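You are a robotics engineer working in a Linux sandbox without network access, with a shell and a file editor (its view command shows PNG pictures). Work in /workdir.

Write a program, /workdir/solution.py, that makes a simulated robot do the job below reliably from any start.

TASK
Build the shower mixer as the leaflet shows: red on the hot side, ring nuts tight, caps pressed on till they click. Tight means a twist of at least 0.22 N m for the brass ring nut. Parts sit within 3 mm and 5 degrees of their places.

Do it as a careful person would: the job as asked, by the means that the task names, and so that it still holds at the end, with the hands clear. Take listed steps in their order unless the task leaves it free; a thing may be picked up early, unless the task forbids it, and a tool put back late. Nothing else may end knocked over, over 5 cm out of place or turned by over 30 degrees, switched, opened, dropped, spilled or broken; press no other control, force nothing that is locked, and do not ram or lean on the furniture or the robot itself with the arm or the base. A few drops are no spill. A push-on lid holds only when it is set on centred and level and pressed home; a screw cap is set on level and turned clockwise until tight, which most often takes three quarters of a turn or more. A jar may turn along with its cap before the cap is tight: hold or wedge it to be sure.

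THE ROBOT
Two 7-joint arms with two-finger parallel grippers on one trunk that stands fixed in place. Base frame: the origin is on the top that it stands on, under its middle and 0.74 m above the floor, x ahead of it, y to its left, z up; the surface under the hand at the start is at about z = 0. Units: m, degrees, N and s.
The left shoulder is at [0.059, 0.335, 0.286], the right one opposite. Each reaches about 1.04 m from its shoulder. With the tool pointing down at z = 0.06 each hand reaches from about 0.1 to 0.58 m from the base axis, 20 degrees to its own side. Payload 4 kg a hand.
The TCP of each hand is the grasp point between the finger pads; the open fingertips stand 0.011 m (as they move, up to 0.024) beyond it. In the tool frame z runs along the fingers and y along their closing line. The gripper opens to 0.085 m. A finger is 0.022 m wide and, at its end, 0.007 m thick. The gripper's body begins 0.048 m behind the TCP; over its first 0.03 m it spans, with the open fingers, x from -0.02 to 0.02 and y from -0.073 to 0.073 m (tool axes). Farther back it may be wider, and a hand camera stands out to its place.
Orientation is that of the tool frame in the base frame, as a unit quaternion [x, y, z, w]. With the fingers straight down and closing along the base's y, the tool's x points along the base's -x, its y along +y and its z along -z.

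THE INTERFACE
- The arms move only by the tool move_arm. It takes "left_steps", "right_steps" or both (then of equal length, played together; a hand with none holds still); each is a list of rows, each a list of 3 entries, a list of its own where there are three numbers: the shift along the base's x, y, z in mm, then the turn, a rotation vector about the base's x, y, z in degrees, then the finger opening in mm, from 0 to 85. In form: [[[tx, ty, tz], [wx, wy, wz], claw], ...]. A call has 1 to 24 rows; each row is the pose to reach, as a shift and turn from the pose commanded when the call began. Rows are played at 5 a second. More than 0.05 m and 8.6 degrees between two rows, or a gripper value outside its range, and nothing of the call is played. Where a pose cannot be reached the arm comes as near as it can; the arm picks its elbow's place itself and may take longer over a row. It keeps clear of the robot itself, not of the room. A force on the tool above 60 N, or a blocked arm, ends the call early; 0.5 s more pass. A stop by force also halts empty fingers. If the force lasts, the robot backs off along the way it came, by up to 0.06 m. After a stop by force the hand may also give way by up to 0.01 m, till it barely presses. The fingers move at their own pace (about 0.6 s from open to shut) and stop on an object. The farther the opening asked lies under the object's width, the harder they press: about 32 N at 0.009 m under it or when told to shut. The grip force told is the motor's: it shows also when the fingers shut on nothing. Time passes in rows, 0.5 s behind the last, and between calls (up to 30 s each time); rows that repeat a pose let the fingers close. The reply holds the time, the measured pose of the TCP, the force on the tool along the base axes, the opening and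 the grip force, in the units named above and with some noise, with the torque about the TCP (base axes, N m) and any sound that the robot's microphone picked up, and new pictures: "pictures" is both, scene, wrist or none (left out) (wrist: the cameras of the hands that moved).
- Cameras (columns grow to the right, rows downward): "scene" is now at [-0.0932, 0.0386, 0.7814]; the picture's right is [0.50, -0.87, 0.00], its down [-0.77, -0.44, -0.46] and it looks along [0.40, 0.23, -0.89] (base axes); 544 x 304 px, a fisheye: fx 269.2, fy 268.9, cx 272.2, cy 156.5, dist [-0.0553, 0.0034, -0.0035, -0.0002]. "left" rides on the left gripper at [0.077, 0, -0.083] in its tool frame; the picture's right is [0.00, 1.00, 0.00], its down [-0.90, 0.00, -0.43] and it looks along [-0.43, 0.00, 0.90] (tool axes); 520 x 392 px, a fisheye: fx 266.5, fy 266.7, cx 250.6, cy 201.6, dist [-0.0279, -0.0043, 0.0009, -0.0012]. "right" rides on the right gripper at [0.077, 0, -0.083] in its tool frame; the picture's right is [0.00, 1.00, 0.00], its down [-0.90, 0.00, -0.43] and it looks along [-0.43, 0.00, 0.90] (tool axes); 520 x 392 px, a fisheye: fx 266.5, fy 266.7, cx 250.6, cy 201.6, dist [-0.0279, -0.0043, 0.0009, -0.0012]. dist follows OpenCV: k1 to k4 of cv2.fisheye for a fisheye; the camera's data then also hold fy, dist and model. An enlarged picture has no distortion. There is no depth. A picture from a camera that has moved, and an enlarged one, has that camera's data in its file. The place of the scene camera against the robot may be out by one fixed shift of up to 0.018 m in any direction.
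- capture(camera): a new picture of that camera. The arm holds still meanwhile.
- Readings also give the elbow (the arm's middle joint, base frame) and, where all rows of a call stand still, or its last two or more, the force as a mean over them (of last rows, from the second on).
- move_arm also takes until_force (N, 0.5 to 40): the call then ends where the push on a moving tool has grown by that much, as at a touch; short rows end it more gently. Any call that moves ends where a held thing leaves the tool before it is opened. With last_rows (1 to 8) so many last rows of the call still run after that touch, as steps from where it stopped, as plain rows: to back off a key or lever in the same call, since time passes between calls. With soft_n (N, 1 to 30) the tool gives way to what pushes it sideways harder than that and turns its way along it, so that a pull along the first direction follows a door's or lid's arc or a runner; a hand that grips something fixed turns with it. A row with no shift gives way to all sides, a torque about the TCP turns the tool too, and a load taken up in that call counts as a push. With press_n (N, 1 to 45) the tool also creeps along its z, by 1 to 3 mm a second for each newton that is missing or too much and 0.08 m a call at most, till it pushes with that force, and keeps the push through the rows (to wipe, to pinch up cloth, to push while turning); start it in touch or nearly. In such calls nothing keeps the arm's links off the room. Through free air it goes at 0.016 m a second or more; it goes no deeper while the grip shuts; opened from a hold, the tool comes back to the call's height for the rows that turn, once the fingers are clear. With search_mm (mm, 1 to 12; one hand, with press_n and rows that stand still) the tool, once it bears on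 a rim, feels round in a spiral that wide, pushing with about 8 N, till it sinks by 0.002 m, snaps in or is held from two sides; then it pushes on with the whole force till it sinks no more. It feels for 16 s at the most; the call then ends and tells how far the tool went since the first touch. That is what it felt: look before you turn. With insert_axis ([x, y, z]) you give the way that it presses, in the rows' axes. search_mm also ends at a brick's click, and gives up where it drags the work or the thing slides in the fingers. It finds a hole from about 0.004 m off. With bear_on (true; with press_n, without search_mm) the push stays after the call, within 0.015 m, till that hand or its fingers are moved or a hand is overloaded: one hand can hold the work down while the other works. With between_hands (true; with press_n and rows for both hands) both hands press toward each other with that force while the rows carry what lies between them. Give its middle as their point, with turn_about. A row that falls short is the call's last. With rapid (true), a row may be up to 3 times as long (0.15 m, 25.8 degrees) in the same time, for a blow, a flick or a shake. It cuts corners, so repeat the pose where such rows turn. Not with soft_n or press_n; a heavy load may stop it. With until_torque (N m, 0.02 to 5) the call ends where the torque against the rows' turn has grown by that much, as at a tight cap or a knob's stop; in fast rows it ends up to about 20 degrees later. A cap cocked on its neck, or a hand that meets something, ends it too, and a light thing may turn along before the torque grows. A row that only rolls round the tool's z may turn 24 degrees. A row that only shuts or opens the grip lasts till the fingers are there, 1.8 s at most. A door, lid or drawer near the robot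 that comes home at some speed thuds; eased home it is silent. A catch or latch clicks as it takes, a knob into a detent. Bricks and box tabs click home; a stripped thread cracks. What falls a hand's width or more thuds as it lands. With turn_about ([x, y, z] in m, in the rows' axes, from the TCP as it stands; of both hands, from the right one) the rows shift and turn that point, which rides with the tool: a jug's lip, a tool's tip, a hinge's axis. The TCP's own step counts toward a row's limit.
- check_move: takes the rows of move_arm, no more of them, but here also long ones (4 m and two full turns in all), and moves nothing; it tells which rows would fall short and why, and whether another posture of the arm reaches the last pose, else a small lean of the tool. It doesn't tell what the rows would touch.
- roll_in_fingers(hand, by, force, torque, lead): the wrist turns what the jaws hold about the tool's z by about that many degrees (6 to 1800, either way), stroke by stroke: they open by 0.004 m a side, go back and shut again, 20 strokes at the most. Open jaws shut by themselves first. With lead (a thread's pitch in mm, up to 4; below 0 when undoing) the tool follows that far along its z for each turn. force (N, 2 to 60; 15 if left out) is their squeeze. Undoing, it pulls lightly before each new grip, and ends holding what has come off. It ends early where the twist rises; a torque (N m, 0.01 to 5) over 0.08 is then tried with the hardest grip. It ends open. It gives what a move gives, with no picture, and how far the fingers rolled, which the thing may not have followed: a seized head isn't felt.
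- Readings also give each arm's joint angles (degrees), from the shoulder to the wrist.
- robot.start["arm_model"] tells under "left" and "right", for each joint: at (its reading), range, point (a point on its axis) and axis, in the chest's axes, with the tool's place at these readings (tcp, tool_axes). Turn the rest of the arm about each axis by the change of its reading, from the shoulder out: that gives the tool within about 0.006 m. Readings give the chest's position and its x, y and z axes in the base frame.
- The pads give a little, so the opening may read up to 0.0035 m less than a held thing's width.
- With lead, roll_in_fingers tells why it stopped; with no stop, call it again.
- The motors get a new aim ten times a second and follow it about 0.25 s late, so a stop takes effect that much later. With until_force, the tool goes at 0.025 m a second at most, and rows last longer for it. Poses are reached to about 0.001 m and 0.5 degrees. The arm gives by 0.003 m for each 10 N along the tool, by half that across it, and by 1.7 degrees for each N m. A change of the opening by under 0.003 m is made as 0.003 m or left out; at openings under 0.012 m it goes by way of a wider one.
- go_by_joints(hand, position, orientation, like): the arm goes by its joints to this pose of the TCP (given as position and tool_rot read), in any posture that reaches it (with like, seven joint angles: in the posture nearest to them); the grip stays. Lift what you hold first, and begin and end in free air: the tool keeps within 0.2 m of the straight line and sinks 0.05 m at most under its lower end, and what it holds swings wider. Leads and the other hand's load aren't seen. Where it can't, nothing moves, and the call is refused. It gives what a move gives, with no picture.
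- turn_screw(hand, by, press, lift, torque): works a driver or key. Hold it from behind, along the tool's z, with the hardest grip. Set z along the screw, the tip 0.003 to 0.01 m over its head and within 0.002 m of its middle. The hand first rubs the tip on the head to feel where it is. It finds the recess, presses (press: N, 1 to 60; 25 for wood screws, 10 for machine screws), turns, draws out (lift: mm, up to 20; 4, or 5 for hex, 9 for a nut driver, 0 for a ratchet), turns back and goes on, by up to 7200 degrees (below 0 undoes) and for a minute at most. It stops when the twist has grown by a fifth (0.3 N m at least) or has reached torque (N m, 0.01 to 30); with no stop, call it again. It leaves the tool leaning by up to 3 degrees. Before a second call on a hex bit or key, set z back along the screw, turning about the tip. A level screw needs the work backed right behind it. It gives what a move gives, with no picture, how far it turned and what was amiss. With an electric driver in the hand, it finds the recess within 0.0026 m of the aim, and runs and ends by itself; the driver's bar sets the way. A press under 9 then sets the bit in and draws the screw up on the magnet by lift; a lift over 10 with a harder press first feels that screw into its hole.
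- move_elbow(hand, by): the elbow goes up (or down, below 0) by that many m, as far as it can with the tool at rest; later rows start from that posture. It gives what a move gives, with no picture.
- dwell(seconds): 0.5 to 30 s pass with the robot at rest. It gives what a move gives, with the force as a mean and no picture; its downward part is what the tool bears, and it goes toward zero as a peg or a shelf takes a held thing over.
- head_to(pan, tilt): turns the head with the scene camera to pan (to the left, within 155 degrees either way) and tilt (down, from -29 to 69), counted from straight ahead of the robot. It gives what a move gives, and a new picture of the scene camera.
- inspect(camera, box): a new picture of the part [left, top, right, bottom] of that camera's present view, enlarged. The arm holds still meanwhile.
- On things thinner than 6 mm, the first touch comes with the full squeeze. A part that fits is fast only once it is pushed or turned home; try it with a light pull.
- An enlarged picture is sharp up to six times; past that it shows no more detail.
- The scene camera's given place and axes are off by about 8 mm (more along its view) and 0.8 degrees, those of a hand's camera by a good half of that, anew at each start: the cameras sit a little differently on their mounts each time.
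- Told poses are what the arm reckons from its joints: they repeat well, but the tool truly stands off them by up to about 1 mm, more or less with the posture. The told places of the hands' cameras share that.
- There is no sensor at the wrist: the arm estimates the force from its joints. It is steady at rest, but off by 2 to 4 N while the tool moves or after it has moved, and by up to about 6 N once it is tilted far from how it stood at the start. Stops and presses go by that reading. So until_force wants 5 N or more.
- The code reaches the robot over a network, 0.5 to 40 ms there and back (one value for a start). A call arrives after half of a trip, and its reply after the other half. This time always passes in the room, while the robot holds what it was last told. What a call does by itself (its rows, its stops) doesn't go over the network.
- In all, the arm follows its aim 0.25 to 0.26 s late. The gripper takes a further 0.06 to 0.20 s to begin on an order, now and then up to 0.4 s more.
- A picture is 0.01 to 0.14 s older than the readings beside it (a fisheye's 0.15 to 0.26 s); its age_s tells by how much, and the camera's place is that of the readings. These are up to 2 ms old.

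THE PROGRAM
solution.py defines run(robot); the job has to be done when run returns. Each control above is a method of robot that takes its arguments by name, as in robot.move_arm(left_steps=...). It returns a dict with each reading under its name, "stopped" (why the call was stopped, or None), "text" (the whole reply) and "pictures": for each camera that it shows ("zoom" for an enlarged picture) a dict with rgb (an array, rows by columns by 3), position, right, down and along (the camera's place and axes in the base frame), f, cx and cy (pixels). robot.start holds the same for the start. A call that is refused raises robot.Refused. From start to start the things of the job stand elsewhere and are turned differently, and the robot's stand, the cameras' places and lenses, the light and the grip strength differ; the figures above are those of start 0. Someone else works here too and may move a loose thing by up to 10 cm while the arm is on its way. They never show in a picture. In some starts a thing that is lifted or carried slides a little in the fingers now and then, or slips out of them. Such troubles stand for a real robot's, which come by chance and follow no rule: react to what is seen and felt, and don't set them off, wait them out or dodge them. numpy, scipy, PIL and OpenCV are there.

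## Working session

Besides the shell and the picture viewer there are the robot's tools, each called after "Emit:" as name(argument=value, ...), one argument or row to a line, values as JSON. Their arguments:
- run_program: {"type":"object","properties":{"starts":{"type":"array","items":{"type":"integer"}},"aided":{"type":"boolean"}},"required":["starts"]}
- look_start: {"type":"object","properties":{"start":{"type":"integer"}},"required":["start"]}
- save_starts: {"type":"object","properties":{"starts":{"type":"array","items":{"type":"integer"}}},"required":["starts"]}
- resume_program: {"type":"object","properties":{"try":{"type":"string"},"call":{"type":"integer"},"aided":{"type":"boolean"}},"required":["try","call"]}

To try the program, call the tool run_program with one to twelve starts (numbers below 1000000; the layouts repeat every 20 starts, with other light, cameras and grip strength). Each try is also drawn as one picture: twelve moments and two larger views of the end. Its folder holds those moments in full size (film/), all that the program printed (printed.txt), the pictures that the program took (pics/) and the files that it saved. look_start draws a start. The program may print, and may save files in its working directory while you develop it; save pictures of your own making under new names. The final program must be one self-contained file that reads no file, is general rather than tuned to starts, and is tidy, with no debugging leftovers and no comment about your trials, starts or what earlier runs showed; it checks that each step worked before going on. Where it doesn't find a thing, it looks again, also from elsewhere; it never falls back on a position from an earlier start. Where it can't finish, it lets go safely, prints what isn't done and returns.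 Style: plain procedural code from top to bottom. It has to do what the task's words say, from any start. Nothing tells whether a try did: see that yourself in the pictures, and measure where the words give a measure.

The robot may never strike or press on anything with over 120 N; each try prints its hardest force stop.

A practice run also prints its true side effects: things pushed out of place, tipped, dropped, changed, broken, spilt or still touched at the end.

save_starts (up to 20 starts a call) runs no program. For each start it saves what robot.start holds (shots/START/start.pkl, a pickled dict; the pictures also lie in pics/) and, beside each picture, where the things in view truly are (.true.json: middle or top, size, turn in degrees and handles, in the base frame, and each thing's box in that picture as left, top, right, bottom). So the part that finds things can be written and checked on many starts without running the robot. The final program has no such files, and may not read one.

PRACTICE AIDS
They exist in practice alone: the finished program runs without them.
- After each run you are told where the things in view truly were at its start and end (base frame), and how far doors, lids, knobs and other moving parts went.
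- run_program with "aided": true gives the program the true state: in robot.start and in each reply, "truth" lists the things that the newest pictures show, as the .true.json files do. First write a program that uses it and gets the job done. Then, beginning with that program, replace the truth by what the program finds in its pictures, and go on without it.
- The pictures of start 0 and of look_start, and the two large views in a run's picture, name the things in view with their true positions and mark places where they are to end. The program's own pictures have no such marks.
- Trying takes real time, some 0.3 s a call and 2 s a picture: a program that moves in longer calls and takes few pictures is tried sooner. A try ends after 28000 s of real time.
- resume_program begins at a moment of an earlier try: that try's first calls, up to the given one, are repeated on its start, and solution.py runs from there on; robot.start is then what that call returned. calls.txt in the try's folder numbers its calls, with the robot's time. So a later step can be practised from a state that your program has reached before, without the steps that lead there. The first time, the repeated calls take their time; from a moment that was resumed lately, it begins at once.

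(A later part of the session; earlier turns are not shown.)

View /workdir/v/scenes0.png

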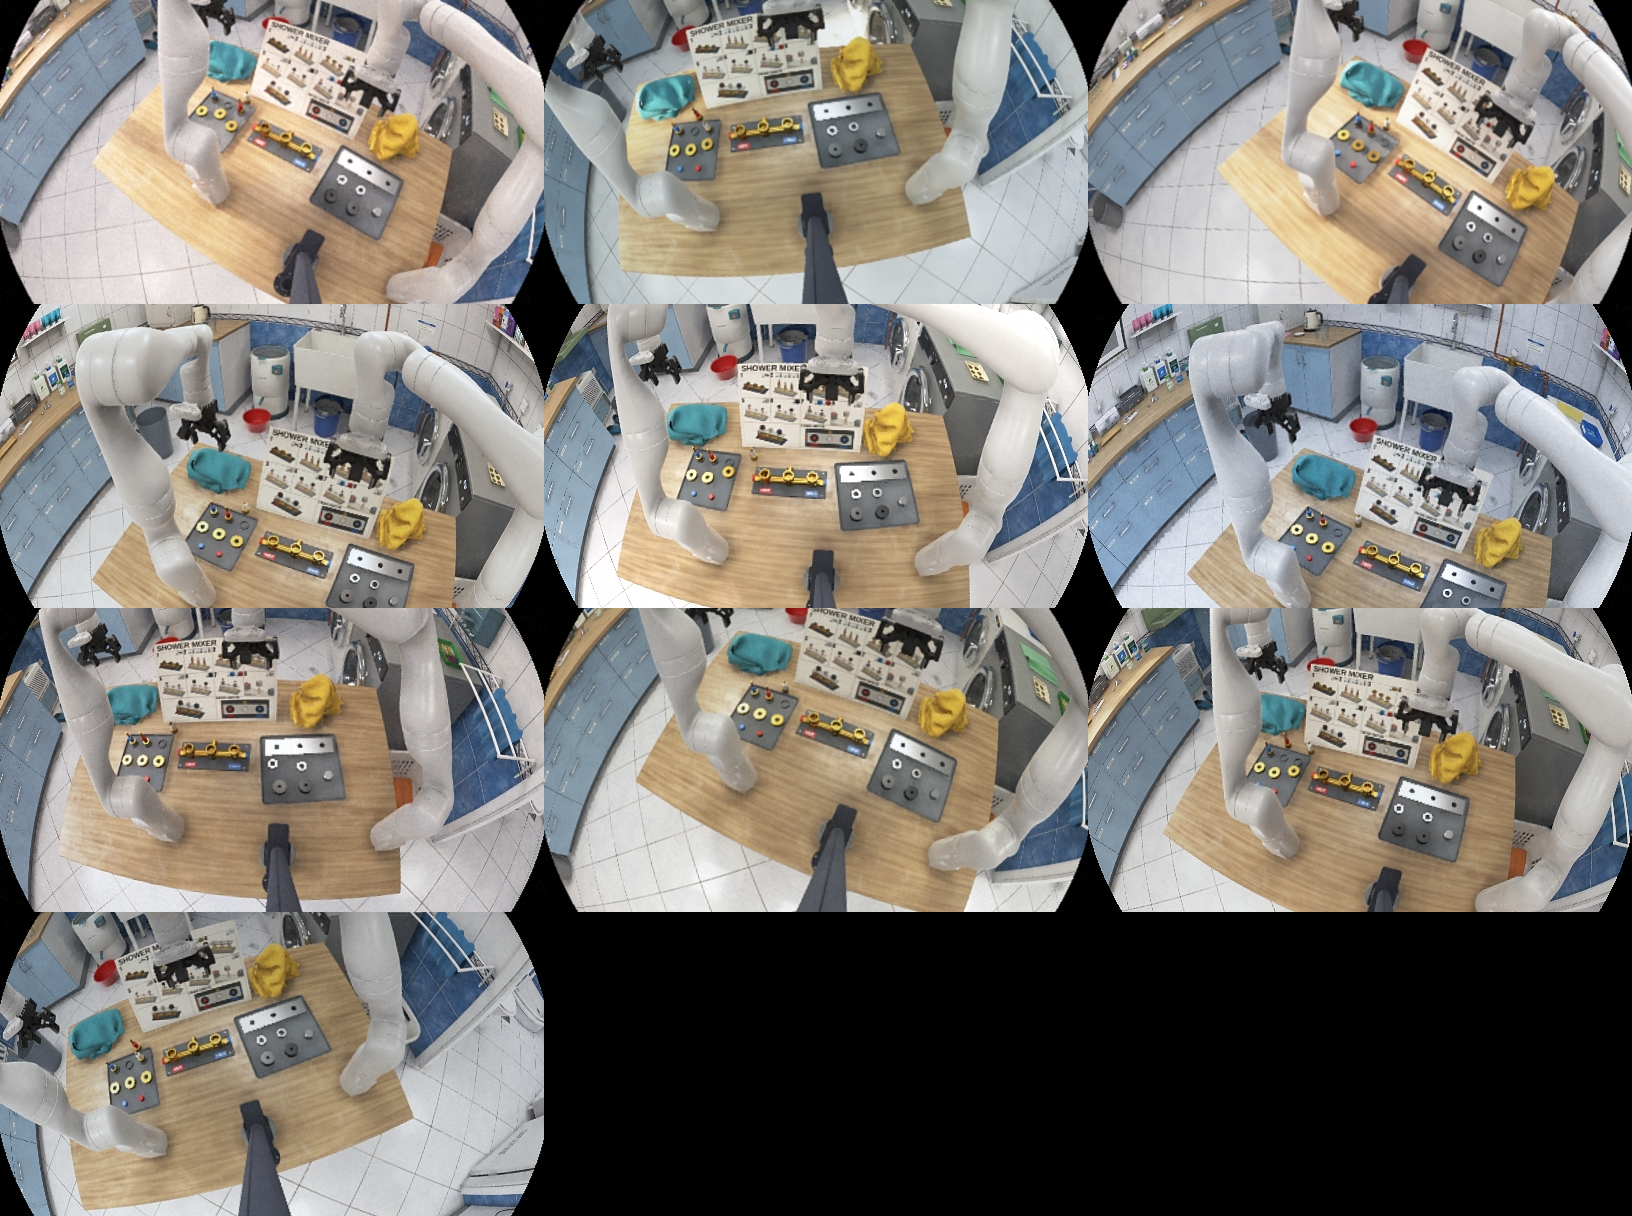

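```bash
cd /workdir; python3 -c "
import json,pickle
for s in range(13,20):
    seen={}
    for c in ['scene','left','right']:
        d=json.load(open(f'shots/{s}/pics/000_{c}.true.json'))
        for t in d['things']:
            seen[(t['name'],tuple(t['centre']))]=t
    st=pickle.load(open(f'shots/{s}/start.pkl','rb'))
    print('---',s,st['left_position'],st['right_position'],st['head pan, tilt'])
    for k,t in sorted(seen.items()):
        print('   ',t['name'],t['centre'],t.get('yaw'),t.get('tilt') or '',t.get('size') if ('tray' in t['name'] or 'body' in t['name']) else '')
"
python3 -c "
import json
for s in [5,3]:
  for c in ['scene','left','right']:
    d=json.load(open(f'shots/{s}/pics/000_{c}.true.json'))
    for t in d['things']:
        if 'body' in t['name'] or 'tray' in t['name'] or 'leaflet' in t['name']: print(t)
"
cat > solution.py <<'EOF'
import numpy as np
from scipy.spatial.transform import Rotation as R
def run(robot):
    r=robot.start
    def go(hand,p,q=None,n=None):
        nonlocal r
        p0=np.array(r[hand+'_position']); d=(np.array(p)-p0)*1000
        w=np.zeros(3) if q is None else (q*R.from_quat(r[hand+'_tool_rot']).inv()).as_rotvec(degrees=True)
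        n=int(max(np.linalg.norm(d)/35,np.linalg.norm(w)/7))+1
        r=robot.move_arm(**{hand+'_steps':[[list(d*(i+1)/n),list(w*(i+1)/n),85] for i in range(n)]})
        print(r['text'])
    D=R.from_quat([0,1,0,0])
    go('right',[0.33,-0.2,0.25])
    r=robot.head_to(pan=8,tilt=45)
    print(r['text'])
    z=robot.inspect(camera='scene',box=[200,90,345,200]); print(z['text'])
    print({k:(v if k!='rgb' else v.shape) for k,v in z['pictures']['zoom'].items()})
    go('right',[0.30,0.1,0.30],R.from_euler('y',-55,degrees=True)*D)
    r=robot.capture(camera='right')
    for box in ([100,40,260,160],[250,40,410,160],[100,140,260,260],[250,140,410,260]):
        z=robot.inspect(camera='right',box=box)
EOF
```

```text
--- 13 [0.3935, 0.5168, 0.3131] [0.375, 0.0254, 0.3459] [8.2, 58.7]
    black fluted handle [0.22, -0.17, 0.015] -93.0  
    black fluted handle [0.223, -0.09, 0.015] -93.0  
    blue index cap [0.212, 0.415, 0.011] -90.0  
    blue mixer cartridge [0.35, 0.44, 0.044] -90.0  
    brass ring nut [0.278, 0.38, 0.011] -90.0  
    brass ring nut [0.278, 0.447, 0.011] -90.0  
    brass ring nut [0.396, 0.25, 0.007] -90.0  
    chrome cover plate [0.36, -0.171, 0.015] -93.0  
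    chrome diverter cap [0.247, -0.247, 0.016] -93.0  
    chrome sleeve [0.288, -0.168, 0.011] -93.0  
    chrome sleeve [0.291, -0.098, 0.011] -93.0  
    red index cap [0.212, 0.345, 0.011] -90.0  
    red mixer cartridge [0.404, 0.401, 0.04] 133.0  
    shower mixer leaflet [0.552, 0.138, 0.133] -91.0  
    teal beach shorts [0.534, 0.54, 0.034] None  
    white mixer cartridge [0.284, 0.306, 0.037] -41.0  
--- 14 [0.4394, 0.5801, 0.3124] [0.3736, 0.0423, 0.3211] [-8.2, 51.6]
    black fluted handle [0.21, -0.175, 0.015] -90.0  
    black fluted handle [0.21, -0.095, 0.015] -90.0  
    blue index cap [0.216, 0.423, 0.011] -86.0  
    blue mixer cartridge [0.352, 0.457, 0.044] -86.0  
    brass ring nut [0.28, 0.46, 0.011] -86.0  
    brass ring nut [0.284, 0.392, 0.011] -86.0  
    brass ring nut [0.289, 0.325, 0.011] -86.0  
    chrome cover plate [0.35, -0.17, 0.015] -90.0  
    chrome diverter cap [0.24, -0.25, 0.016] -90.0  
    chrome sleeve [0.278, -0.17, 0.011] -90.0  
    chrome sleeve [0.278, -0.1, 0.011] -90.0  
    red index cap [0.221, 0.353, 0.011] -86.0  
    red mixer cartridge [0.331, 0.411, 0.044] -73.0  
    shower mixer leaflet [0.527, 0.096, 0.133] -90.0  
    teal beach shorts [0.534, 0.54, 0.034] None  
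    white mixer cartridge [0.346, 0.37, 0.037] -163.0  
--- 15 [0.3674, 0.5076, 0.3263] [0.3731, 0.0477, 0.2992] [26.2, 50.6]
    black fluted handle [0.204, -0.077, 0.015] -94.0  
    black fluted handle [0.209, 0.003, 0.015] -94.0  
    blue index cap [0.21, 0.514, 0.011] -91.0  
    blue mixer cartridge [0.348, 0.537, 0.044] -91.0  
    brass ring nut [0.274, 0.411, 0.011] -91.0  
    brass ring nut [0.275, 0.478, 0.011] -91.0  
    brass ring nut [0.276, 0.546, 0.011] -91.0  
    chrome cover plate [0.344, -0.081, 0.015] -94.0  
    chrome diverter cap [0.229, -0.154, 0.016] -94.0  
    chrome sleeve [0.272, -0.076, 0.011] -94.0  
    chrome sleeve [0.286, 0.008, 0.011] -176.0  
    red index cap [0.208, 0.444, 0.011] -91.0  
    red mixer cartridge [0.408, 0.457, 0.04] -109.0  
    shower mixer leaflet [0.525, 0.211, 0.133] -88.0  
    trim tray [0.274, -0.076, 0.006] -94.0  [0.26, 0.24, 0.012]
    white mixer cartridge [0.368, 0.399, 0.037] -164.0  
--- 16 [0.4406, 0.6095, 0.2529] [0.3738, 0.0388, 0.2714] [30.2, 66.1]
    black fluted handle [0.218, -0.163, 0.015] -90.0  
    black fluted handle [0.218, -0.083, 0.015] -90.0  
    blue index cap [0.208, 0.42, 0.011] -89.0  
    blue mixer cartridge [0.345, 0.447, 0.044] -89.0  
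    brass ring nut [0.273, 0.453, 0.011] -89.0  
    brass ring nut [0.274, 0.386, 0.011] -89.0  
    brass ring nut [0.275, 0.318, 0.011] -89.0  
    chrome cover plate [0.358, -0.159, 0.015] -90.0  
    chrome diverter cap [0.247, -0.239, 0.016] -90.0  
    chrome sleeve [0.286, -0.159, 0.011] -90.0  
    chrome sleeve [0.286, -0.089, 0.011] -90.0  
    red index cap [0.209, 0.35, 0.011] -89.0  
    red mixer cartridge [0.33, 0.303, 0.044] 35.0  
    shower mixer leaflet [0.549, 0.105, 0.133] -88.0  
    teal beach shorts [0.534, 0.54, 0.034] None  
    white mixer cartridge [0.41, 0.295, 0.033] -86.0  
--- 17 [0.4263, 0.5618, 0.3495] [0.376, 0.0052, 0.3062] [33.0, 68.8]
    black fluted handle [0.21, -0.175, 0.015] -90.0  
    black fluted handle [0.21, -0.095, 0.015] -90.0  
    blue index cap [0.212, 0.415, 0.011] -90.0  
    blue mixer cartridge [0.35, 0.44, 0.044] -90.0  
    brass ring nut [0.278, 0.312, 0.011] -90.0  
    brass ring nut [0.278, 0.38, 0.011] -90.0  
    brass ring nut [0.278, 0.447, 0.011] -90.0  
    chrome cover plate [0.35, -0.17, 0.015] -90.0  
    chrome diverter cap [0.24, -0.25, 0.016] -90.0  
    chrome sleeve [0.278, -0.17, 0.011] -90.0  
    chrome sleeve [0.278, -0.1, 0.011] -90.0  
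    red index cap [0.212, 0.345, 0.011] -90.0  
    red mixer cartridge [0.35, 0.38, 0.044] -90.0  
    shower mixer body [0.31, 0.12, 0.029] -90.0  [0.24, 0.1, 0.058]
    shower mixer leaflet [0.541, 0.092, 0.133] -90.0  
    white mixer cartridge [0.403, 0.355, 0.033] 169.0  
--- 18 [0.3829, 0.4953, 0.3266] [0.3762, 0.0124, 0.2652] [-16.2, 49.6]
    black fluted handle [0.213, -0.096, 0.015] -85.0  
    black fluted handle [0.22, -0.176, 0.015] -85.0  
    blue index cap [0.212, 0.415, 0.011] -90.0  
    blue mixer cartridge [0.35, 0.44, 0.044] -90.0  
    brass ring nut [0.278, 0.312, 0.011] -90.0  
    brass ring nut [0.278, 0.38, 0.011] -90.0  
    brass ring nut [0.278, 0.447, 0.011] -90.0  
    chrome cover plate [0.359, -0.16, 0.015] -85.0  
    chrome diverter cap [0.256, -0.248, 0.016] -85.0  
    chrome sleeve [0.282, -0.096, 0.011] -85.0  
    chrome sleeve [0.287, -0.166, 0.011] -85.0  
    red index cap [0.212, 0.345, 0.011] -90.0  
    red mixer cartridge [0.404, 0.292, 0.04] 63.0  
    shower mixer body [0.31, 0.12, 0.029] -90.0  [0.24, 0.1, 0.058]
    shower mixer leaflet [0.545, 0.104, 0.133] -87.0  
    white mixer cartridge [0.35, 0.32, 0.037] -90.0  
--- 19 [0.4124, 0.5544, 0.3576] [0.3726, 0.0528, 0.2519] [21.9, 68.8]
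    black fluted handle [0.203, 0.012, 0.015] -87.0  
    black fluted handle [0.207, -0.068, 0.015] -87.0  
    blue index cap [0.212, 0.515, 0.011] -90.0  
    blue mixer cartridge [0.35, 0.54, 0.044] -90.0  
    brass ring nut [0.278, 0.48, 0.011] -90.0  
    brass ring nut [0.278, 0.547, 0.011] -90.0  
    brass ring nut [0.295, 0.407, 0.011] -4.0  
    chrome cover plate [0.347, -0.056, 0.015] -87.0  
    chrome diverter cap [0.241, -0.142, 0.016] -87.0  
    chrome sleeve [0.275, -0.06, 0.011] -87.0  
    chrome sleeve [0.282, 0.021, 0.011] 80.0  
    red index cap [0.212, 0.445, 0.011] -90.0  
    red mixer cartridge [0.35, 0.48, 0.044] -90.0  
    shower mixer leaflet [0.534, 0.204, 0.133] -92.0  
    trim tray [0.277, -0.06, 0.006] -87.0  [0.26, 0.24, 0.012]
    white mixer cartridge [0.405, 0.464, 0.033] -100.0  
{'name': 'shower mixer leaflet', 'centre': [0.544, 0.126, 0.133], 'size': [0.42, 0.193, 0.265], 'yaw': -89.0, 'tilt': 0, 'foot_top_z': [0.0, 0.265], 'box': [267, 130, 406, 255]}
{'name': 'shower mixer body', 'centre': [0.31, 0.12, 0.029], 'size': [0.24, 0.1, 0.058], 'yaw': -90.0, 'tilt': 0, 'foot_top_z': [0.0, 0.058], 'box': [264, 234, 345, 290]}
{'name': 'shower mixer leaflet', 'centre': [0.544, 0.126, 0.133], 'size': [0.42, 0.193, 0.265], 'yaw': -89.0, 'tilt': 0, 'foot_top_z': [0.0, 0.265], 'box': [-38, 174, 164, 362]}
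{'name': 'shower mixer body', 'centre': [0.31, 0.12, 0.029], 'size': [0.24, 0.1, 0.058], 'yaw': -90.0, 'tilt': 0, 'foot_top_z': [0.0, 0.058], 'box': [-3, 76, 94, 150]}
{'name': 'shower mixer leaflet', 'centre': [0.544, 0.126, 0.133], 'size': [0.42, 0.193, 0.265], 'yaw': -89.0, 'tilt': 0, 'foot_top_z': [0.0, 0.265], 'box': [124, 181, 467, 382]}
{'name': 'shower mixer body', 'centre': [0.31, 0.12, 0.029], 'size': [0.24, 0.1, 0.058], 'yaw': -90.0, 'tilt': 0, 'foot_top_z': [0.0, 0.058], 'box': [215, 58, 390, 133]}
{'name': 'shower mixer leaflet', 'centre': [0.54, 0.108, 0.133], 'size': [0.42, 0.193, 0.265], 'yaw': -88.0, 'tilt': 0, 'foot_top_z': [0.0, 0.265], 'box': [256, 122, 395, 239]}
{'name': 'cartridge tray', 'centre': [0.28, 0.38, 0.006], 'size': [0.2, 0.22, 0.012], 'yaw': -90.0, 'tilt': 0, 'foot_top_z': [0.0, 0.012], 'box': [183, 197, 259, 269]}
{'name': 'shower mixer leaflet', 'centre': [0.54, 0.108, 0.133], 'size': [0.42, 0.193, 0.265], 'yaw': -88.0, 'tilt': 0, 'foot_top_z': [0.0, 0.265], 'box': [-38, 161, 203, 387]}
{'name': 'cartridge tray', 'centre': [0.28, 0.38, 0.006], 'size': [0.2, 0.22, 0.012], 'yaw': -90.0, 'tilt': 0, 'foot_top_z': [0.0, 0.012], 'box': [122, -15, 299, 137]}
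{'name': 'shower mixer leaflet', 'centre': [0.54, 0.108, 0.133], 'size': [0.42, 0.193, 0.265], 'yaw': -88.0, 'tilt': 0, 'foot_top_z': [0.0, 0.265], 'box': [144, 166, 455, 355]}
{'name': 'cartridge tray', 'centre': [0.28, 0.38, 0.006], 'size': [0.2, 0.22, 0.012], 'yaw': -90.0, 'tilt': 0, 'foot_top_z': [0.0, 0.012], 'box': [371, 21, 493, 160]}
```

Emit:
run_program(
  starts=[1],
  aided=true,
)

```text
start 1: the program ran to its end; ended at 7 s after 9 calls; force stops 0; side effects: none; picture: runs/003_start1/film.png
truly, at the start (base frame, m): red mixer cartridge middle [0.41, 0.361, 0.04], turned 6.0 degrees; white mixer cartridge middle [0.353, 0.317, 0.037], turned -96.0 degrees; blue mixer cartridge middle [0.365, 0.437, 0.044], turned -96.0 degrees; chrome cover plate middle [0.361, -0.156, 0.015], turned -87.0 degrees; chrome sleeve middle [0.285, -0.091, 0.011], turned -87.0 degrees; black fluted handle middle [0.217, -0.09, 0.015], turned -87.0 degrees; chrome sleeve middle [0.289, -0.16, 0.011], turned -87.0 degrees; black fluted handle middle [0.221, -0.169, 0.015], turned -87.0 degrees; brass ring nut middle [0.294, 0.451, 0.011], turned -96.0 degrees; brass ring nut middle [0.287, 0.384, 0.011], turned -96.0 degrees; brass ring nut middle [0.298, 0.322, 0.011], turned 160.0 degrees; red index cap middle [0.218, 0.356, 0.011], turned -96.0 degrees; blue index cap middle [0.225, 0.425, 0.011], turned -96.0 degrees; chrome diverter cap middle [0.256, -0.243, 0.016], turned -87.0 degrees; shower mixer leaflet middle [0.548, 0.128, 0.133], turned -89.0 degrees; teal beach shorts middle [0.534, 0.54, 0.034], its own corners (two of the hem, then the upper outer ends) [[0.488, 0.551, 0.001], [0.497, 0.422, 0.001], [0.602, 0.422, 0.006], [0.627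, 0.571, 0.002]], the middle of its top edge [0.554, 0.465, 0.001], 18% lying open
truly, at the end (base frame, m): red mixer cartridge middle [0.41, 0.361, 0.04], turned 6.0 degrees; white mixer cartridge middle [0.353, 0.317, 0.037], turned -96.0 degrees; blue mixer cartridge middle [0.365, 0.437, 0.044], turned -96.0 degrees; chrome cover plate middle [0.361, -0.156, 0.015], turned -87.0 degrees; chrome sleeve middle [0.285, -0.091, 0.011], turned -87.0 degrees; black fluted handle middle [0.217, -0.09, 0.015], turned -87.0 degrees; chrome sleeve middle [0.289, -0.16, 0.011], turned -87.0 degrees; brass ring nut middle [0.294, 0.451, 0.011], turned -96.0 degrees; brass ring nut middle [0.287, 0.384, 0.011], turned -96.0 degrees; brass ring nut middle [0.298, 0.322, 0.011], turned 160.0 degrees; red index cap middle [0.218, 0.356, 0.011], turned -96.0 degrees; blue index cap middle [0.225, 0.425, 0.011], turned -96.0 degrees; shower mixer body middle [0.31, 0.12, 0.029], turned -90.0 degrees; shower mixer leaflet middle [0.548, 0.128, 0.133], turned -89.0 degrees; teal beach shorts middle [0.534, 0.54, 0.034], its own corners (two of the hem, then the upper outer ends) [[0.488, 0.551, 0.001], [0.497, 0.422, 0.001], [0.602, 0.422, 0.006], [0.627, 0.571, 0.002]], the middle of its top edge [0.554, 0.465, 0.001], 18% lying open; trim tray middle [0.291, -0.16, 0.006], turned -87.0 degrees
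orce: [0.0, 0.0, 0.1]
left_ft_torque: [0.01, -0.01, 0.01]
left_width: 0.0853
left_grasp_force: 0.1
left_joint angles: [-7.8, 16.9, 33.1, 81.9, -9.2, 83.9, -139.2]
left_elbow: [0.1841, 0.3531, 0.687]
right_position: [0.3297, -0.1997, 0.2502]
right_tool_rot: [0.0, 1.0, 0.001, 0.0]
right_force: [0.0, 0.1, -0.7]
right_ft_torque: [0.07, 0.09, 0.04]
right_width: 0.0853
right_grasp_force: 0.0
right_joint angles: [30.2, 2.7, 5.0, 115.0, -0.4, 62.2, 154.9]
right_elbow: [0.08, -0.324, 0.706]
right joints allow a turn about the tool's z of: [330.0, -20.0]
chest position: [-0.0001, 0.0001, 0.2858]
chest axes: [[1.0, -0.0001, 0.0], [0.0001, 1.0, 0.0], [0.0, 0.0, 1.0]]
head pan, tilt: [-7.8, 68.8]
clock: 3.4
left_position: [0.4246, 0.5526, 0.3437]
left_tool_rot: [0.0, 1.0, 0.0, 0.0]
left_force: [0.1, 0.0, 0.1]
left_ft_torque: [0.01, 0.01, 0.02]
left_width: 0.0853
left_grasp_force: 0.0
left_joint angles: [-7.8, 16.9, 33.2, 81.9, -9.2, 83.9, -139.2]
left_elbow: [0.1841, 0.3531, 0.687]
right_position: [0.3297, -0.1996, 0.2502]
right_tool_rot: [0.0, 1.0, 0.0, 0.0]
right_force: [-0.3, 0.1, -0.8]
right_ft_torque: [0.07, 0.05, 0.04]
right_width: 0.0853
right_grasp_force: 0.0
right_joint angles: [30.3, 2.8, 5.0, 115.0, -0.3, 62.3, 154.9]
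right_elbow: [0.081, -0.3241, 0.7058]
chest position: [-0.0001, 0.0001, 0.2858]
chest axes: [[1.0, 0.0, 0.0], [0.0, 1.0, 0.0], [0.0, 0.0, 1.0]]
head pan, tilt: [8.0, 45.1]
3.55 times; it has an f, cx and cy of its own
{'position': array([-0.0597,  0.0141,  0.8085]), 'right': array([ 0.139 , -0.9903,  0.    ]), 'down': array([-0.7014, -0.0985, -0.706 ]), 'along': array([ 0.6991,  0.0982, -0.7083]), 'f': 956.7, 'cx': 270.6, 'cy': 316.2, 'age_s': 0.201, 'rgb': (544, 544, 3)}
clock: 6.8
left_position: [0.4247, 0.5526, 0.3437]
left_tool_rot: [0.0, 1.0, 0.0, 0.0]
left_force: [-0.2, 0.1, 0.1]
left_ft_torque: [0.01, -0.05, 0.0]
left_width: 0.0853
left_grasp_force: 0.0
left_joint angles: [-7.8, 16.9, 33.2, 81.9, -9.2, 83.9, -139.2]
left_elbow: [0.1841, 0.3531, 0.687]
right_position: [0.3011, 0.0993, 0.3003]
right_tool_rot: [0.001, 0.888, 0.0, 0.46]
right_force: [-0.8, 0.3, -1.9]
right_ft_torque: [0.05, -0.4, -0.24]
right_width: 0.0853
right_grasp_force: 0.1
right_joint angles: [88.2, 25.2, -4.4, 101.6, 61.1, 72.4, 57.1]
right_elbow: [0.0711, -0.152, 0.6668]
right joints allow a turn about the tool's z of: [250.0, -120.0]
chest position: [-0.0001, 0.0001, 0.2858]
chest axes: [[1.0, 0.0, 0.0], [0.0, 1.0, 0.0], [0.0, 0.0, 1.0]]
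head pan, tilt: [8.0, 45.1]
```

```bash
cd /workdir; ls -R runs/003_start1; cat runs/003_start1/calls.txt | cut -c1-200
```

```text
runs/003_start1:
calls.txt
film
film.png
pics
printed.txt
solution.py

runs/003_start1/film:
00_0s.png
01_0s.png
02_0s.png
03_3s.png
04_3s.png
05_3s.png
06_3s.png
07_3s.png
08_3s.png
09_7s.png
10_7s.png
11_7s.png

runs/003_start1/pics:
000_left.json
000_left.png
000_right.json
000_right.png
000_scene.json
000_scene.png
002_scene.json
002_scene.png
003_zoom.json
003_zoom.png
005_right.json
005_right.png
006_zoom.json
006_zoom.png
007_zoom.json
007_zoom.png
008_zoom.json
008_zoom.png
009_zoom.json
009_zoom.png
1 2.1 s move_arm
2 3.4 s head_to
3 3.4 s inspect
4 6.8 s move_arm
5 6.8 s capture
6 6.8 s inspect
7 6.9 s inspect
8 6.9 s inspect
9 6.9 s inspect
```

View /workdir/runs/003_start1/pics/003_zoom.png

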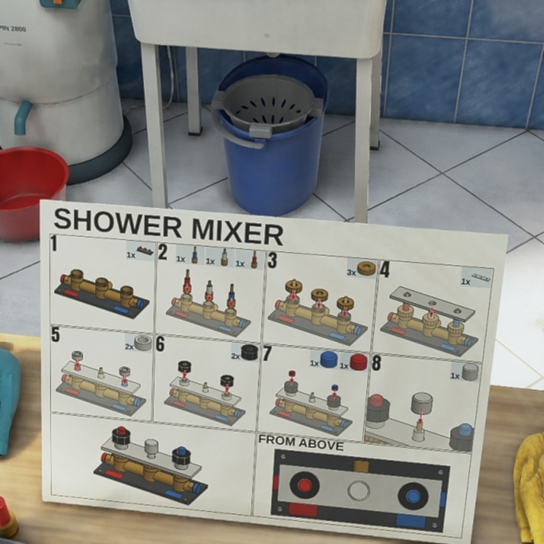

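View /workdir/runs/003_start1/pics/005_right.png

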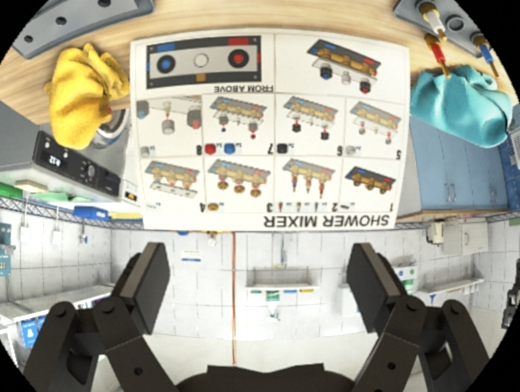

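View /workdir/runs/003_start1/film.png

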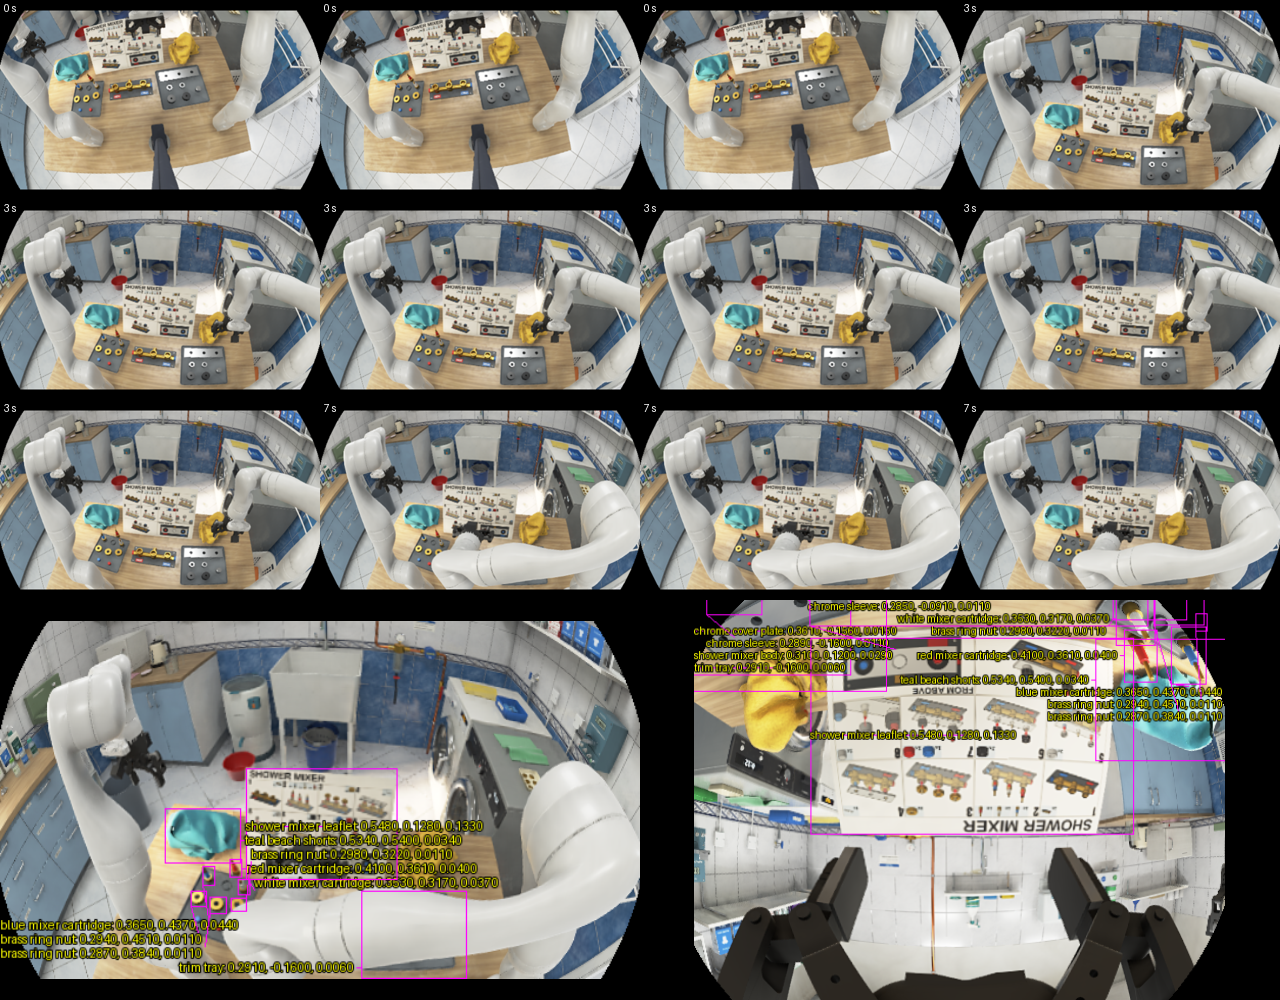

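```bash
cd /workdir; python3 -c "
from PIL import Image
ims=[Image.open(f'runs/003_start1/pics/00{i}_zoom.png').rotate(180) for i in (9,8,7,6)]
print([i.size for i in ims])
w,h=ims[0].size
m=Image.new('RGB',(2*w,2*h))
for k,i in enumerate(ims): m.paste(i,((k%2)*w,(k//2)*h))
m=m.resize((int(m.width*1.5),int(m.height*1.5)),Image.LANCZOS)
m.save('v/leaf.png')
"; cat runs/003_start1/pics/006_zoom.json
```

```text
[(520, 520), (520, 520), (520, 520), (520, 520)]
{"position": [0.1896, 0.0995, 0.2852], "right": [0.0007, 1.0, 0.0006], "down": [0.1693, -0.0006, 0.9856], "along": [0.9856, -0.0007, -0.1693], "f": 639.4, "cx": 493.6, "cy": 574.8, "age_s": 0.204}
```

View /workdir/v/leaf.png

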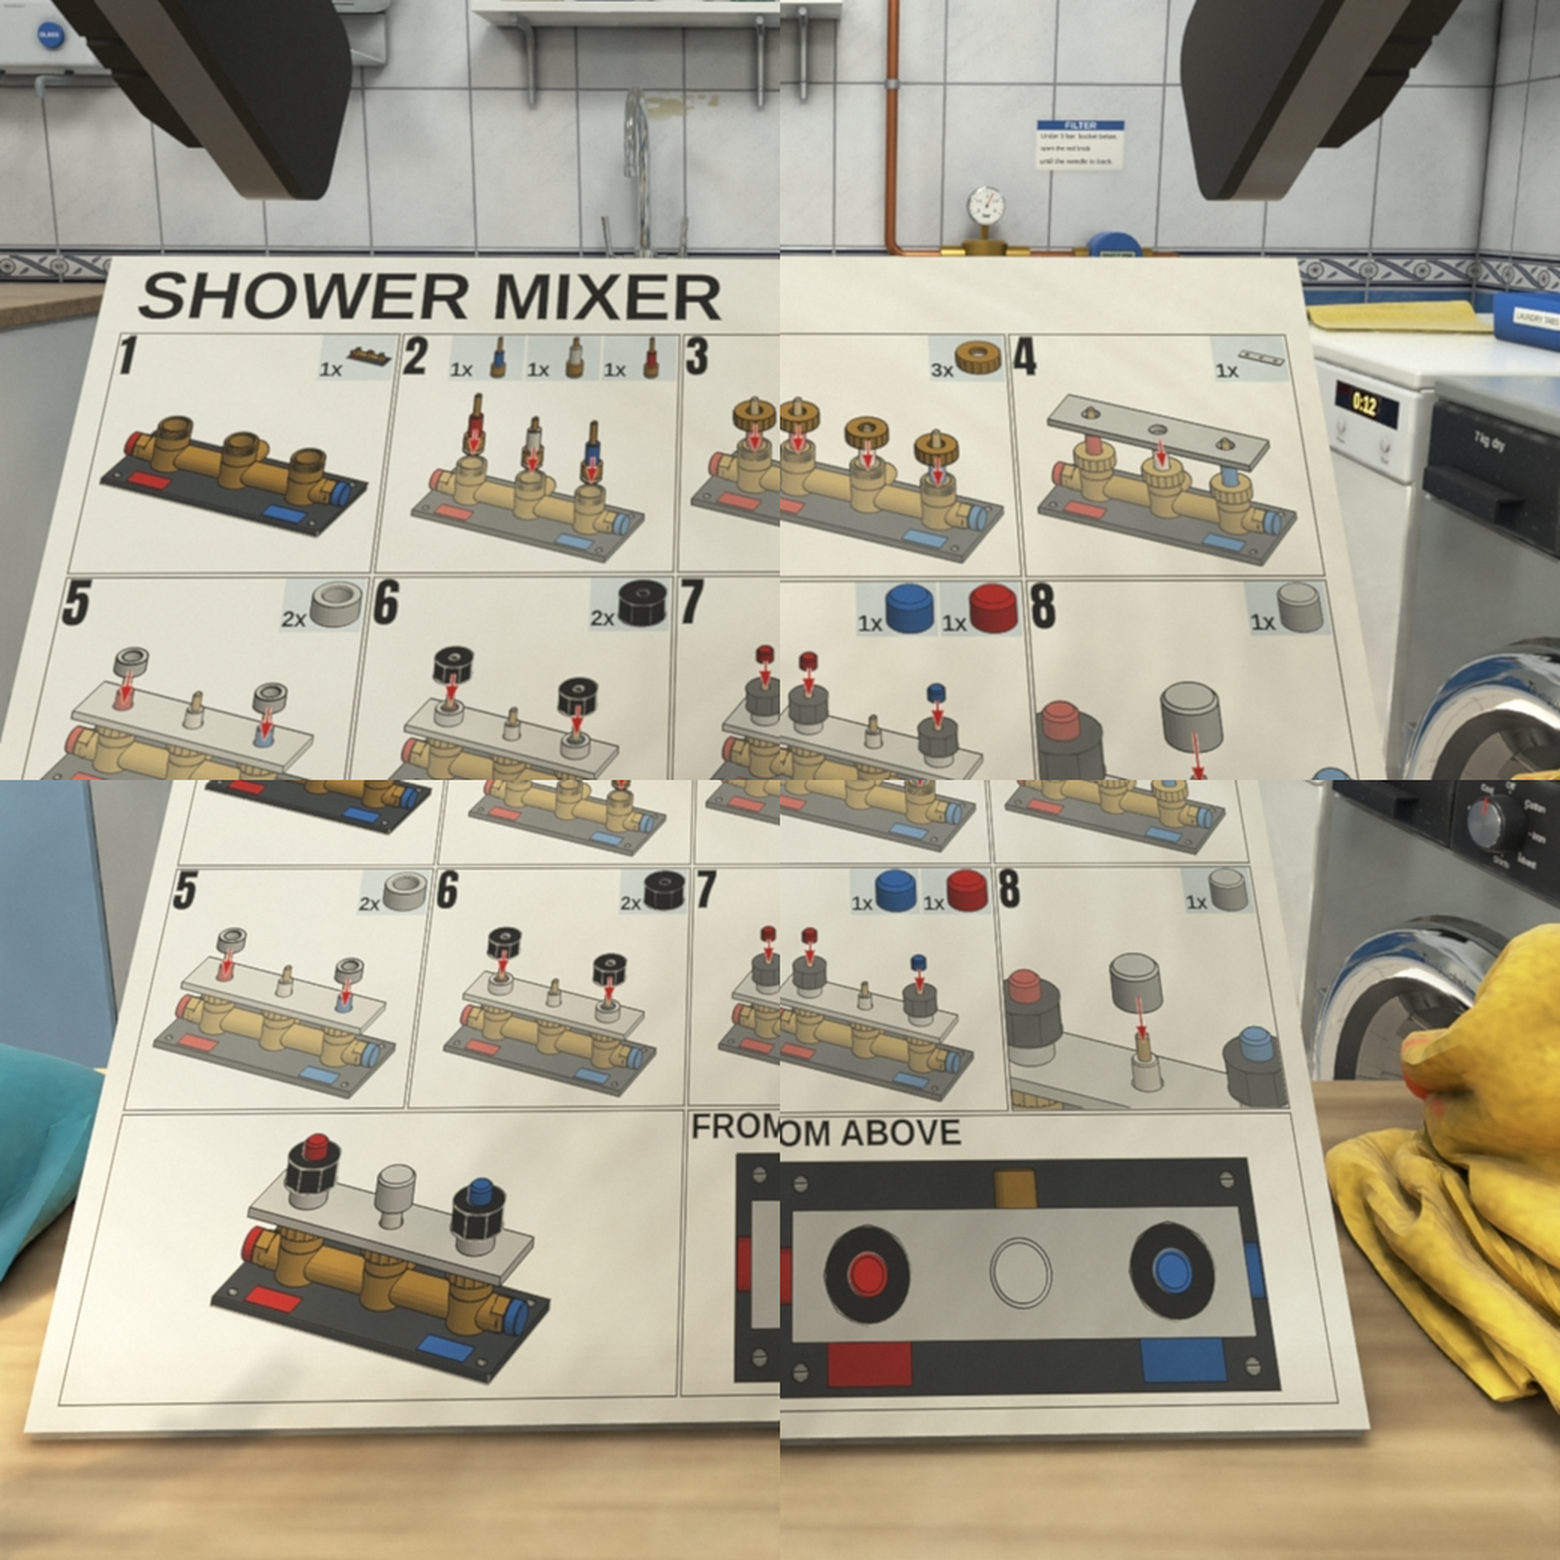

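```bash
cd /workdir; mkdir -p dev; cat > dev/xlib.py <<'EOF'
import numpy as np, pickle, os, json
from scipy.spatial.transform import Rotation as R
DOWN=R.from_quat([0,1,0,0])
def ori(yaw=0,pitch=0): return R.from_euler('z',yaw,degrees=True)*R.from_euler('y',-pitch,degrees=True)*DOWN
class X:
    def __init__(s,robot):
        s.robot=robot; s.r=robot.start; s.cmd={}
        for h in ('left','right'):
            s.cmd[h]=[np.array(s.r[h+'_position']),R.from_quat(s.r[h+'_tool_rot']),s.r[h+'_width']*1000]
        s.log=[]
    def show(s,h,tag=''):
        r=s.r
        print(tag,h,'t',r['clock'],'p',r[h+'_position'],'q',r[h+'_tool_rot'],'F',r[h+'_force'],'T',r[h+'_ft_torque'],'w',r[h+'_width'],'g',r[h+'_grasp_force'],'stop',r['stopped'],'j',r[h+'_joint angles'])
        extra=[l for l in r['text'].split('\n') if not l.startswith(('left','right','clock','chest','head pan'))]
        if extra: print('    >>',extra)
    def go(s,h,p=None,q=None,w=None,step=40,hold=0,tag='',**kw):
        p0,q0,w0=s.cmd[h]
        p=p0 if p is None else np.array(p,float); q=q0 if q is None else q; w=min(85,w0) if w is None else w
        d=(p-p0)*1000; rv=(q*q0.inv()).as_rotvec(degrees=True)
        n=int(max(np.linalg.norm(d)/step,np.linalg.norm(rv)/8))+1
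        n=min(n,24-hold)
        rows=[[[float(x) for x in d*(i+1)/n],[float(x) for x in rv*(i+1)/n],float(w)] for i in range(n)]
        rows+=[rows[-1]]*hold
        s.r=s.robot.move_arm(**{h+'_steps':rows},**kw)
        s.cmd[h]=[p,q,w]
        if s.r['stopped'] or any(k in kw for k in('press_n','soft_n')): s.sync(h)
        s.show(h,tag)
        return s.r
    def sync(s,h):
        s.cmd[h][0]=np.array(s.r[h+'_position']); s.cmd[h][1]=R.from_quat(s.r[h+'_tool_rot'])
    def cam(s,h):
        p=np.array(s.r[h+'_position']); M=R.from_quat(s.r[h+'_tool_rot']).as_matrix()
        c=s.robot.start['pictures'][h] if h in s.robot.start['pictures'] else dict(f=266.5,cx=250.6,cy=201.6)
        return p+M@[0.077,0,-0.083], M@np.array([[0,1,0],[-0.9026,0,-0.4304],[-0.4304,0,0.9026]]).T, c
    def zoom(s,h,P,half,tag=''):
        o,A,c=s.cam(h)
        v=A.T@(np.array(P)-o); rr=np.hypot(v[0],v[1]); th=np.arctan2(rr,v[2]); thd=th*(1-0.028*th*th)
        u=c['cx']+c['f']*thd*v[0]/max(rr,1e-9); w=c['cy']+c['f']*thd*v[1]/max(rr,1e-9)
        hp=max(half/np.linalg.norm(v)*c['f'],20)
        box=[int(max(0,u-hp)),int(max(0,w-hp)),int(min(520,u+hp)),int(min(392,w+hp))]
        z=s.robot.inspect(camera=h,box=box)
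        print('zoom',tag,box,z['text'])
        s.log.append(dict(tag=tag,hand=h,pic=z['pictures']['zoom'],p=s.r[h+'_position'],q=s.r[h+'_tool_rot'],truth=z.get('truth'),box=box))
        return z
    def cap(s,h,tag=''):
        z=s.robot.capture(camera=h)
        s.log.append(dict(tag=tag,hand=h,pic=z['pictures'][h],p=s.r.get(h+'_position'),q=s.r.get(h+'_tool_rot'),truth=z.get('truth')))
        return z
    def save(s,name='log.pkl'):
        pickle.dump(s.log,open(name,'wb'))
def thing(r,name,k=0):
    T=r['truth']; T=T['things'] if isinstance(T,dict) else T
    return [t for t in T if name in t['name']][k]
EOF
cat > dev/e1.py <<'EOF'
def run(robot):
    print(os.getcwd(), os.listdir('.'), os.path.exists('/workdir/dev'))
    x=X(robot)
    print(robot.start['truth'])
    x.go('right',[0.33,-0.16,0.16])
    x.cap('right','trim')
    for P,h in (([0.36,-0.156,0.015],0.13),([0.285,-0.091,0.011],0.03),([0.217,-0.09,0.015],0.035),([0.256,-0.243,0.016],0.03)):
        x.zoom('right',P,h)
    x.go('left',[0.33,0.38,0.19])
    x.cap('left','tray')
    for P,h in (([0.365,0.437,0.04],0.04),([0.353,0.317,0.04],0.04),([0.41,0.361,0.04],0.04),([0.287,0.384,0.011],0.035),([0.218,0.356,0.011],0.02)):
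        x.zoom('left',P,h)
    x.go('left',[0.23,0.38,0.10],ori(0,20))
    x.cap('left','trayside')
    for P,h in (([0.365,0.437,0.04],0.05),([0.353,0.317,0.04],0.05),([0.41,0.361,0.04],0.05),([0.287,0.384,0.011],0.035),([0.218,0.356,0.011],0.02)):
        x.zoom('left',P,h)
    x.go('left',[0.33,0.3,0.19],ori(0,0))
    x.go('left',[0.36,0.12,0.14],ori(0,0))
    x.cap('left','body')
    for P,h in (([0.31,0.12,0.04],0.13),([0.31,0.2,0.05],0.03),([0.31,0.12,0.05],0.03),([0.31,0.04,0.05],0.03)):
        x.zoom('left',P,h)
    x.go('left',[0.25,0.12,0.10],ori(0,20))
    x.cap('left','bodyside')
    for P,h in (([0.31,0.12,0.04],0.13),([0.31,0.2,0.04],0.04),([0.31,0.12,0.04],0.04)):
        x.zoom('left',P,h)
    x.go('right',[0.19,-0.16,0.07],ori(0,20))
    x.cap('right','trimside')
    for P,h in (([0.36,-0.156,0.015],0.13),([0.285,-0.091,0.011],0.03),([0.217,-0.09,0.015],0.035),([0.256,-0.243,0.016],0.03)):
        x.zoom('right',P,h)
    x.save()
EOF
cat dev/xlib.py dev/e1.py > solution.py
cat > dev/mont.py <<'EOF'
import sys
from PIL import Image, ImageDraw
import glob,os
out=sys.argv[1]; cols=int(sys.argv[2]); size=int(sys.argv[3]); fs=sys.argv[4:]
rows=(len(fs)+cols-1)//cols
m=Image.new('RGB',(cols*size,rows*size))
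for k,f in enumerate(fs):
    i=Image.open(f).convert('RGB'); s=size/max(i.size); i=i.resize((int(i.width*s),int(i.height*s)),Image.LANCZOS)
    ImageDraw.Draw(i).text((3,3),os.path.basename(f),fill=(255,0,255))
    m.paste(i,((k%cols)*size,(k//cols)*size))
m.save(out)
EOF
```

```text
(no output)
```

Emit:
run_program(
  starts=[1],
  aided=true,
)

```text
start 1: the program ran to its end; ended at 13 s after 38 calls; force stops 0; side effects: none; picture: runs/004_start1/film.png
truly, at the start (base frame, m): red mixer cartridge middle [0.41, 0.361, 0.04], turned 6.0 degrees; white mixer cartridge middle [0.353, 0.317, 0.037], turned -96.0 degrees; blue mixer cartridge middle [0.365, 0.437, 0.044], turned -96.0 degrees; chrome cover plate middle [0.361, -0.156, 0.015], turned -87.0 degrees; chrome sleeve middle [0.285, -0.091, 0.011], turned -87.0 degrees; black fluted handle middle [0.217, -0.09, 0.015], turned -87.0 degrees; chrome sleeve middle [0.289, -0.16, 0.011], turned -87.0 degrees; black fluted handle middle [0.221, -0.169, 0.015], turned -87.0 degrees; brass ring nut middle [0.294, 0.451, 0.011], turned -96.0 degrees; brass ring nut middle [0.287, 0.384, 0.011], turned -96.0 degrees; brass ring nut middle [0.298, 0.322, 0.011], turned 160.0 degrees; red index cap middle [0.218, 0.356, 0.011], turned -96.0 degrees; blue index cap middle [0.225, 0.425, 0.011], turned -96.0 degrees; chrome diverter cap middle [0.256, -0.243, 0.016], turned -87.0 degrees; shower mixer leaflet middle [0.548, 0.128, 0.133], turned -89.0 degrees; teal beach shorts middle [0.534, 0.54, 0.034], its own corners (two of the hem, then the upper outer ends) [[0.488, 0.551, 0.001], [0.497, 0.422, 0.001], [0.602, 0.422, 0.006], [0.627, 0.571, 0.002]], the middle of its top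 edge [0.554, 0.465, 0.001], 18% lying open
truly, at the end (base frame, m): red mixer cartridge middle [0.41, 0.361, 0.04], turned 6.0 degrees; white mixer cartridge middle [0.353, 0.317, 0.037], turned -96.0 degrees; blue mixer cartridge middle [0.365, 0.437, 0.044], turned -96.0 degrees; chrome cover plate middle [0.361, -0.156, 0.015], turned -87.0 degrees; chrome sleeve middle [0.285, -0.091, 0.011], turned -87.0 degrees; black fluted handle middle [0.217, -0.09, 0.015], turned -87.0 degrees; chrome sleeve middle [0.289, -0.16, 0.011], turned -87.0 degrees; black fluted handle middle [0.221, -0.169, 0.015], turned -87.0 degrees; brass ring nut middle [0.294, 0.451, 0.011], turned -96.0 degrees; brass ring nut middle [0.287, 0.384, 0.011], turned -96.0 degrees; brass ring nut middle [0.298, 0.322, 0.011], turned 160.0 degrees; red index cap middle [0.218, 0.356, 0.011], turned -96.0 degrees; blue index cap middle [0.225, 0.425, 0.011], turned -96.0 degrees; chrome diverter cap middle [0.256, -0.243, 0.016], turned -87.0 degrees; trim tray middle [0.291, -0.16, 0.006], turned -87.0 degrees; shower mixer body middle [0.31, 0.12, 0.029], turned -90.0 degrees
one j [11.8, 4.7, 24.2, 126.6, -2.4, 49.1, -165.9]
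zoom  [267, 162, 348, 242] 5.98 times; it has an f, cx and cy of its own
zoom  [144, 151, 226, 232] 5.77 times; it has an f, cx and cy of its own
zoom  [194, 203, 270, 279] 6.52 times; it has an f, cx and cy of its own
zoom  [218, 82, 289, 153] 6.42 times; it has an f, cx and cy of its own
zoom  [204, 29, 244, 69] 7.28 times; it has an f, cx and cy of its own
 left t 5.7 p [0.2825, 0.3798, 0.1478] q [0.002, 0.997, 0.0, 0.08] F [1.6, 0.8, -0.3] T [-0.12, 0.09, 0.01] w 0.0853 g 0.1 stop None j [9.4, -1.7, 25.6, 145.2, -4.1, 27.5, -160.0]
zoom  [259, 191, 364, 296] 4.34 times; it has an f, cx and cy of its own
zoom  [128, 181, 236, 289] 4.18 times; it has an f, cx and cy of its own
zoom  [185, 228, 280, 323] 4.81 times; it has an f, cx and cy of its own
zoom  [214, 112, 296, 195] 5.92 times; it has an f, cx and cy of its own
zoom  [193, 48, 244, 99] 7.28 times; it has an f, cx and cy of its own
 left t 7.2 p [0.383, 0.2989, 0.2385] q [0.001, 0.995, 0.002, -0.095] F [0.5, 0.4, -1.3] T [-0.07, 0.09, -0.07] w 0.0853 g 0.0 stop None j [27.1, 15.4, 28.4, 104.7, -7.1, 72.8, -176.0]
 left t 8.9 p [0.413, 0.1181, 0.1878] q [0.001, 0.995, 0.002, -0.096] F [0.0, 0.5, -0.8] T [-0.09, -0.11, 0.0] w 0.0853 g 0.0 stop None j [63.4, 37.4, 58.9, 95.5, -33.3, 78.1, -175.9]
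zoom  [111, 0, 391, 227] 1.23 times; it has an f, cx and cy of its own
zoom  [308, 58, 371, 122] 5.58 times; it has an f, cx and cy of its own
zoom  [218, 52, 285, 119] 6.11 times; it has an f, cx and cy of its own
zoom  [131, 58, 195, 122] 5.59 times; it has an f, cx and cy of its own
 left t 10.3 p [0.3024, 0.1195, 0.1482] q [0.001, 0.997, -0.002, 0.079] F [0.4, 0.8, -1.7] T [-0.08, -0.05, -0.13] w 0.0853 g 0.0 stop None j [108.1, 32.2, 86.3, 130.6, -41.7, 45.7, -175.3]
zoom  [80, 2, 422, 344] 0.92 times; it has an f, cx and cy of its own
zoom  [302, 126, 400, 223] 4.22 times; it has an f, cx and cy of its own
zoom  [199, 120, 304, 226] 4.70 times; it has an f, cx and cy of its own
 right t 12.9 p [0.2453, -0.1592, 0.1063] q [-0.001, 0.994, -0.002, 0.105] F [-0.3, -0.7, -0.7] T [0.12, -0.14, -0.04] w 0.0853 g 0.1 stop None j [45.0, 12.3, -11.1, 144.7, 37.8, 20.6, 89.1]
zoom  [120, 139, 387, 392] 1.36 times; it has an f, cx and cy of its own
zoom  [298, 174, 371, 247] 6.20 times; it has an f, cx and cy of its own
zoom  [304, 84, 406, 186] 3.68 times; it has an f, cx and cy of its own
zoom  [100, 145, 178, 223] 5.21 times; it has an f, cx and cy of its own
```

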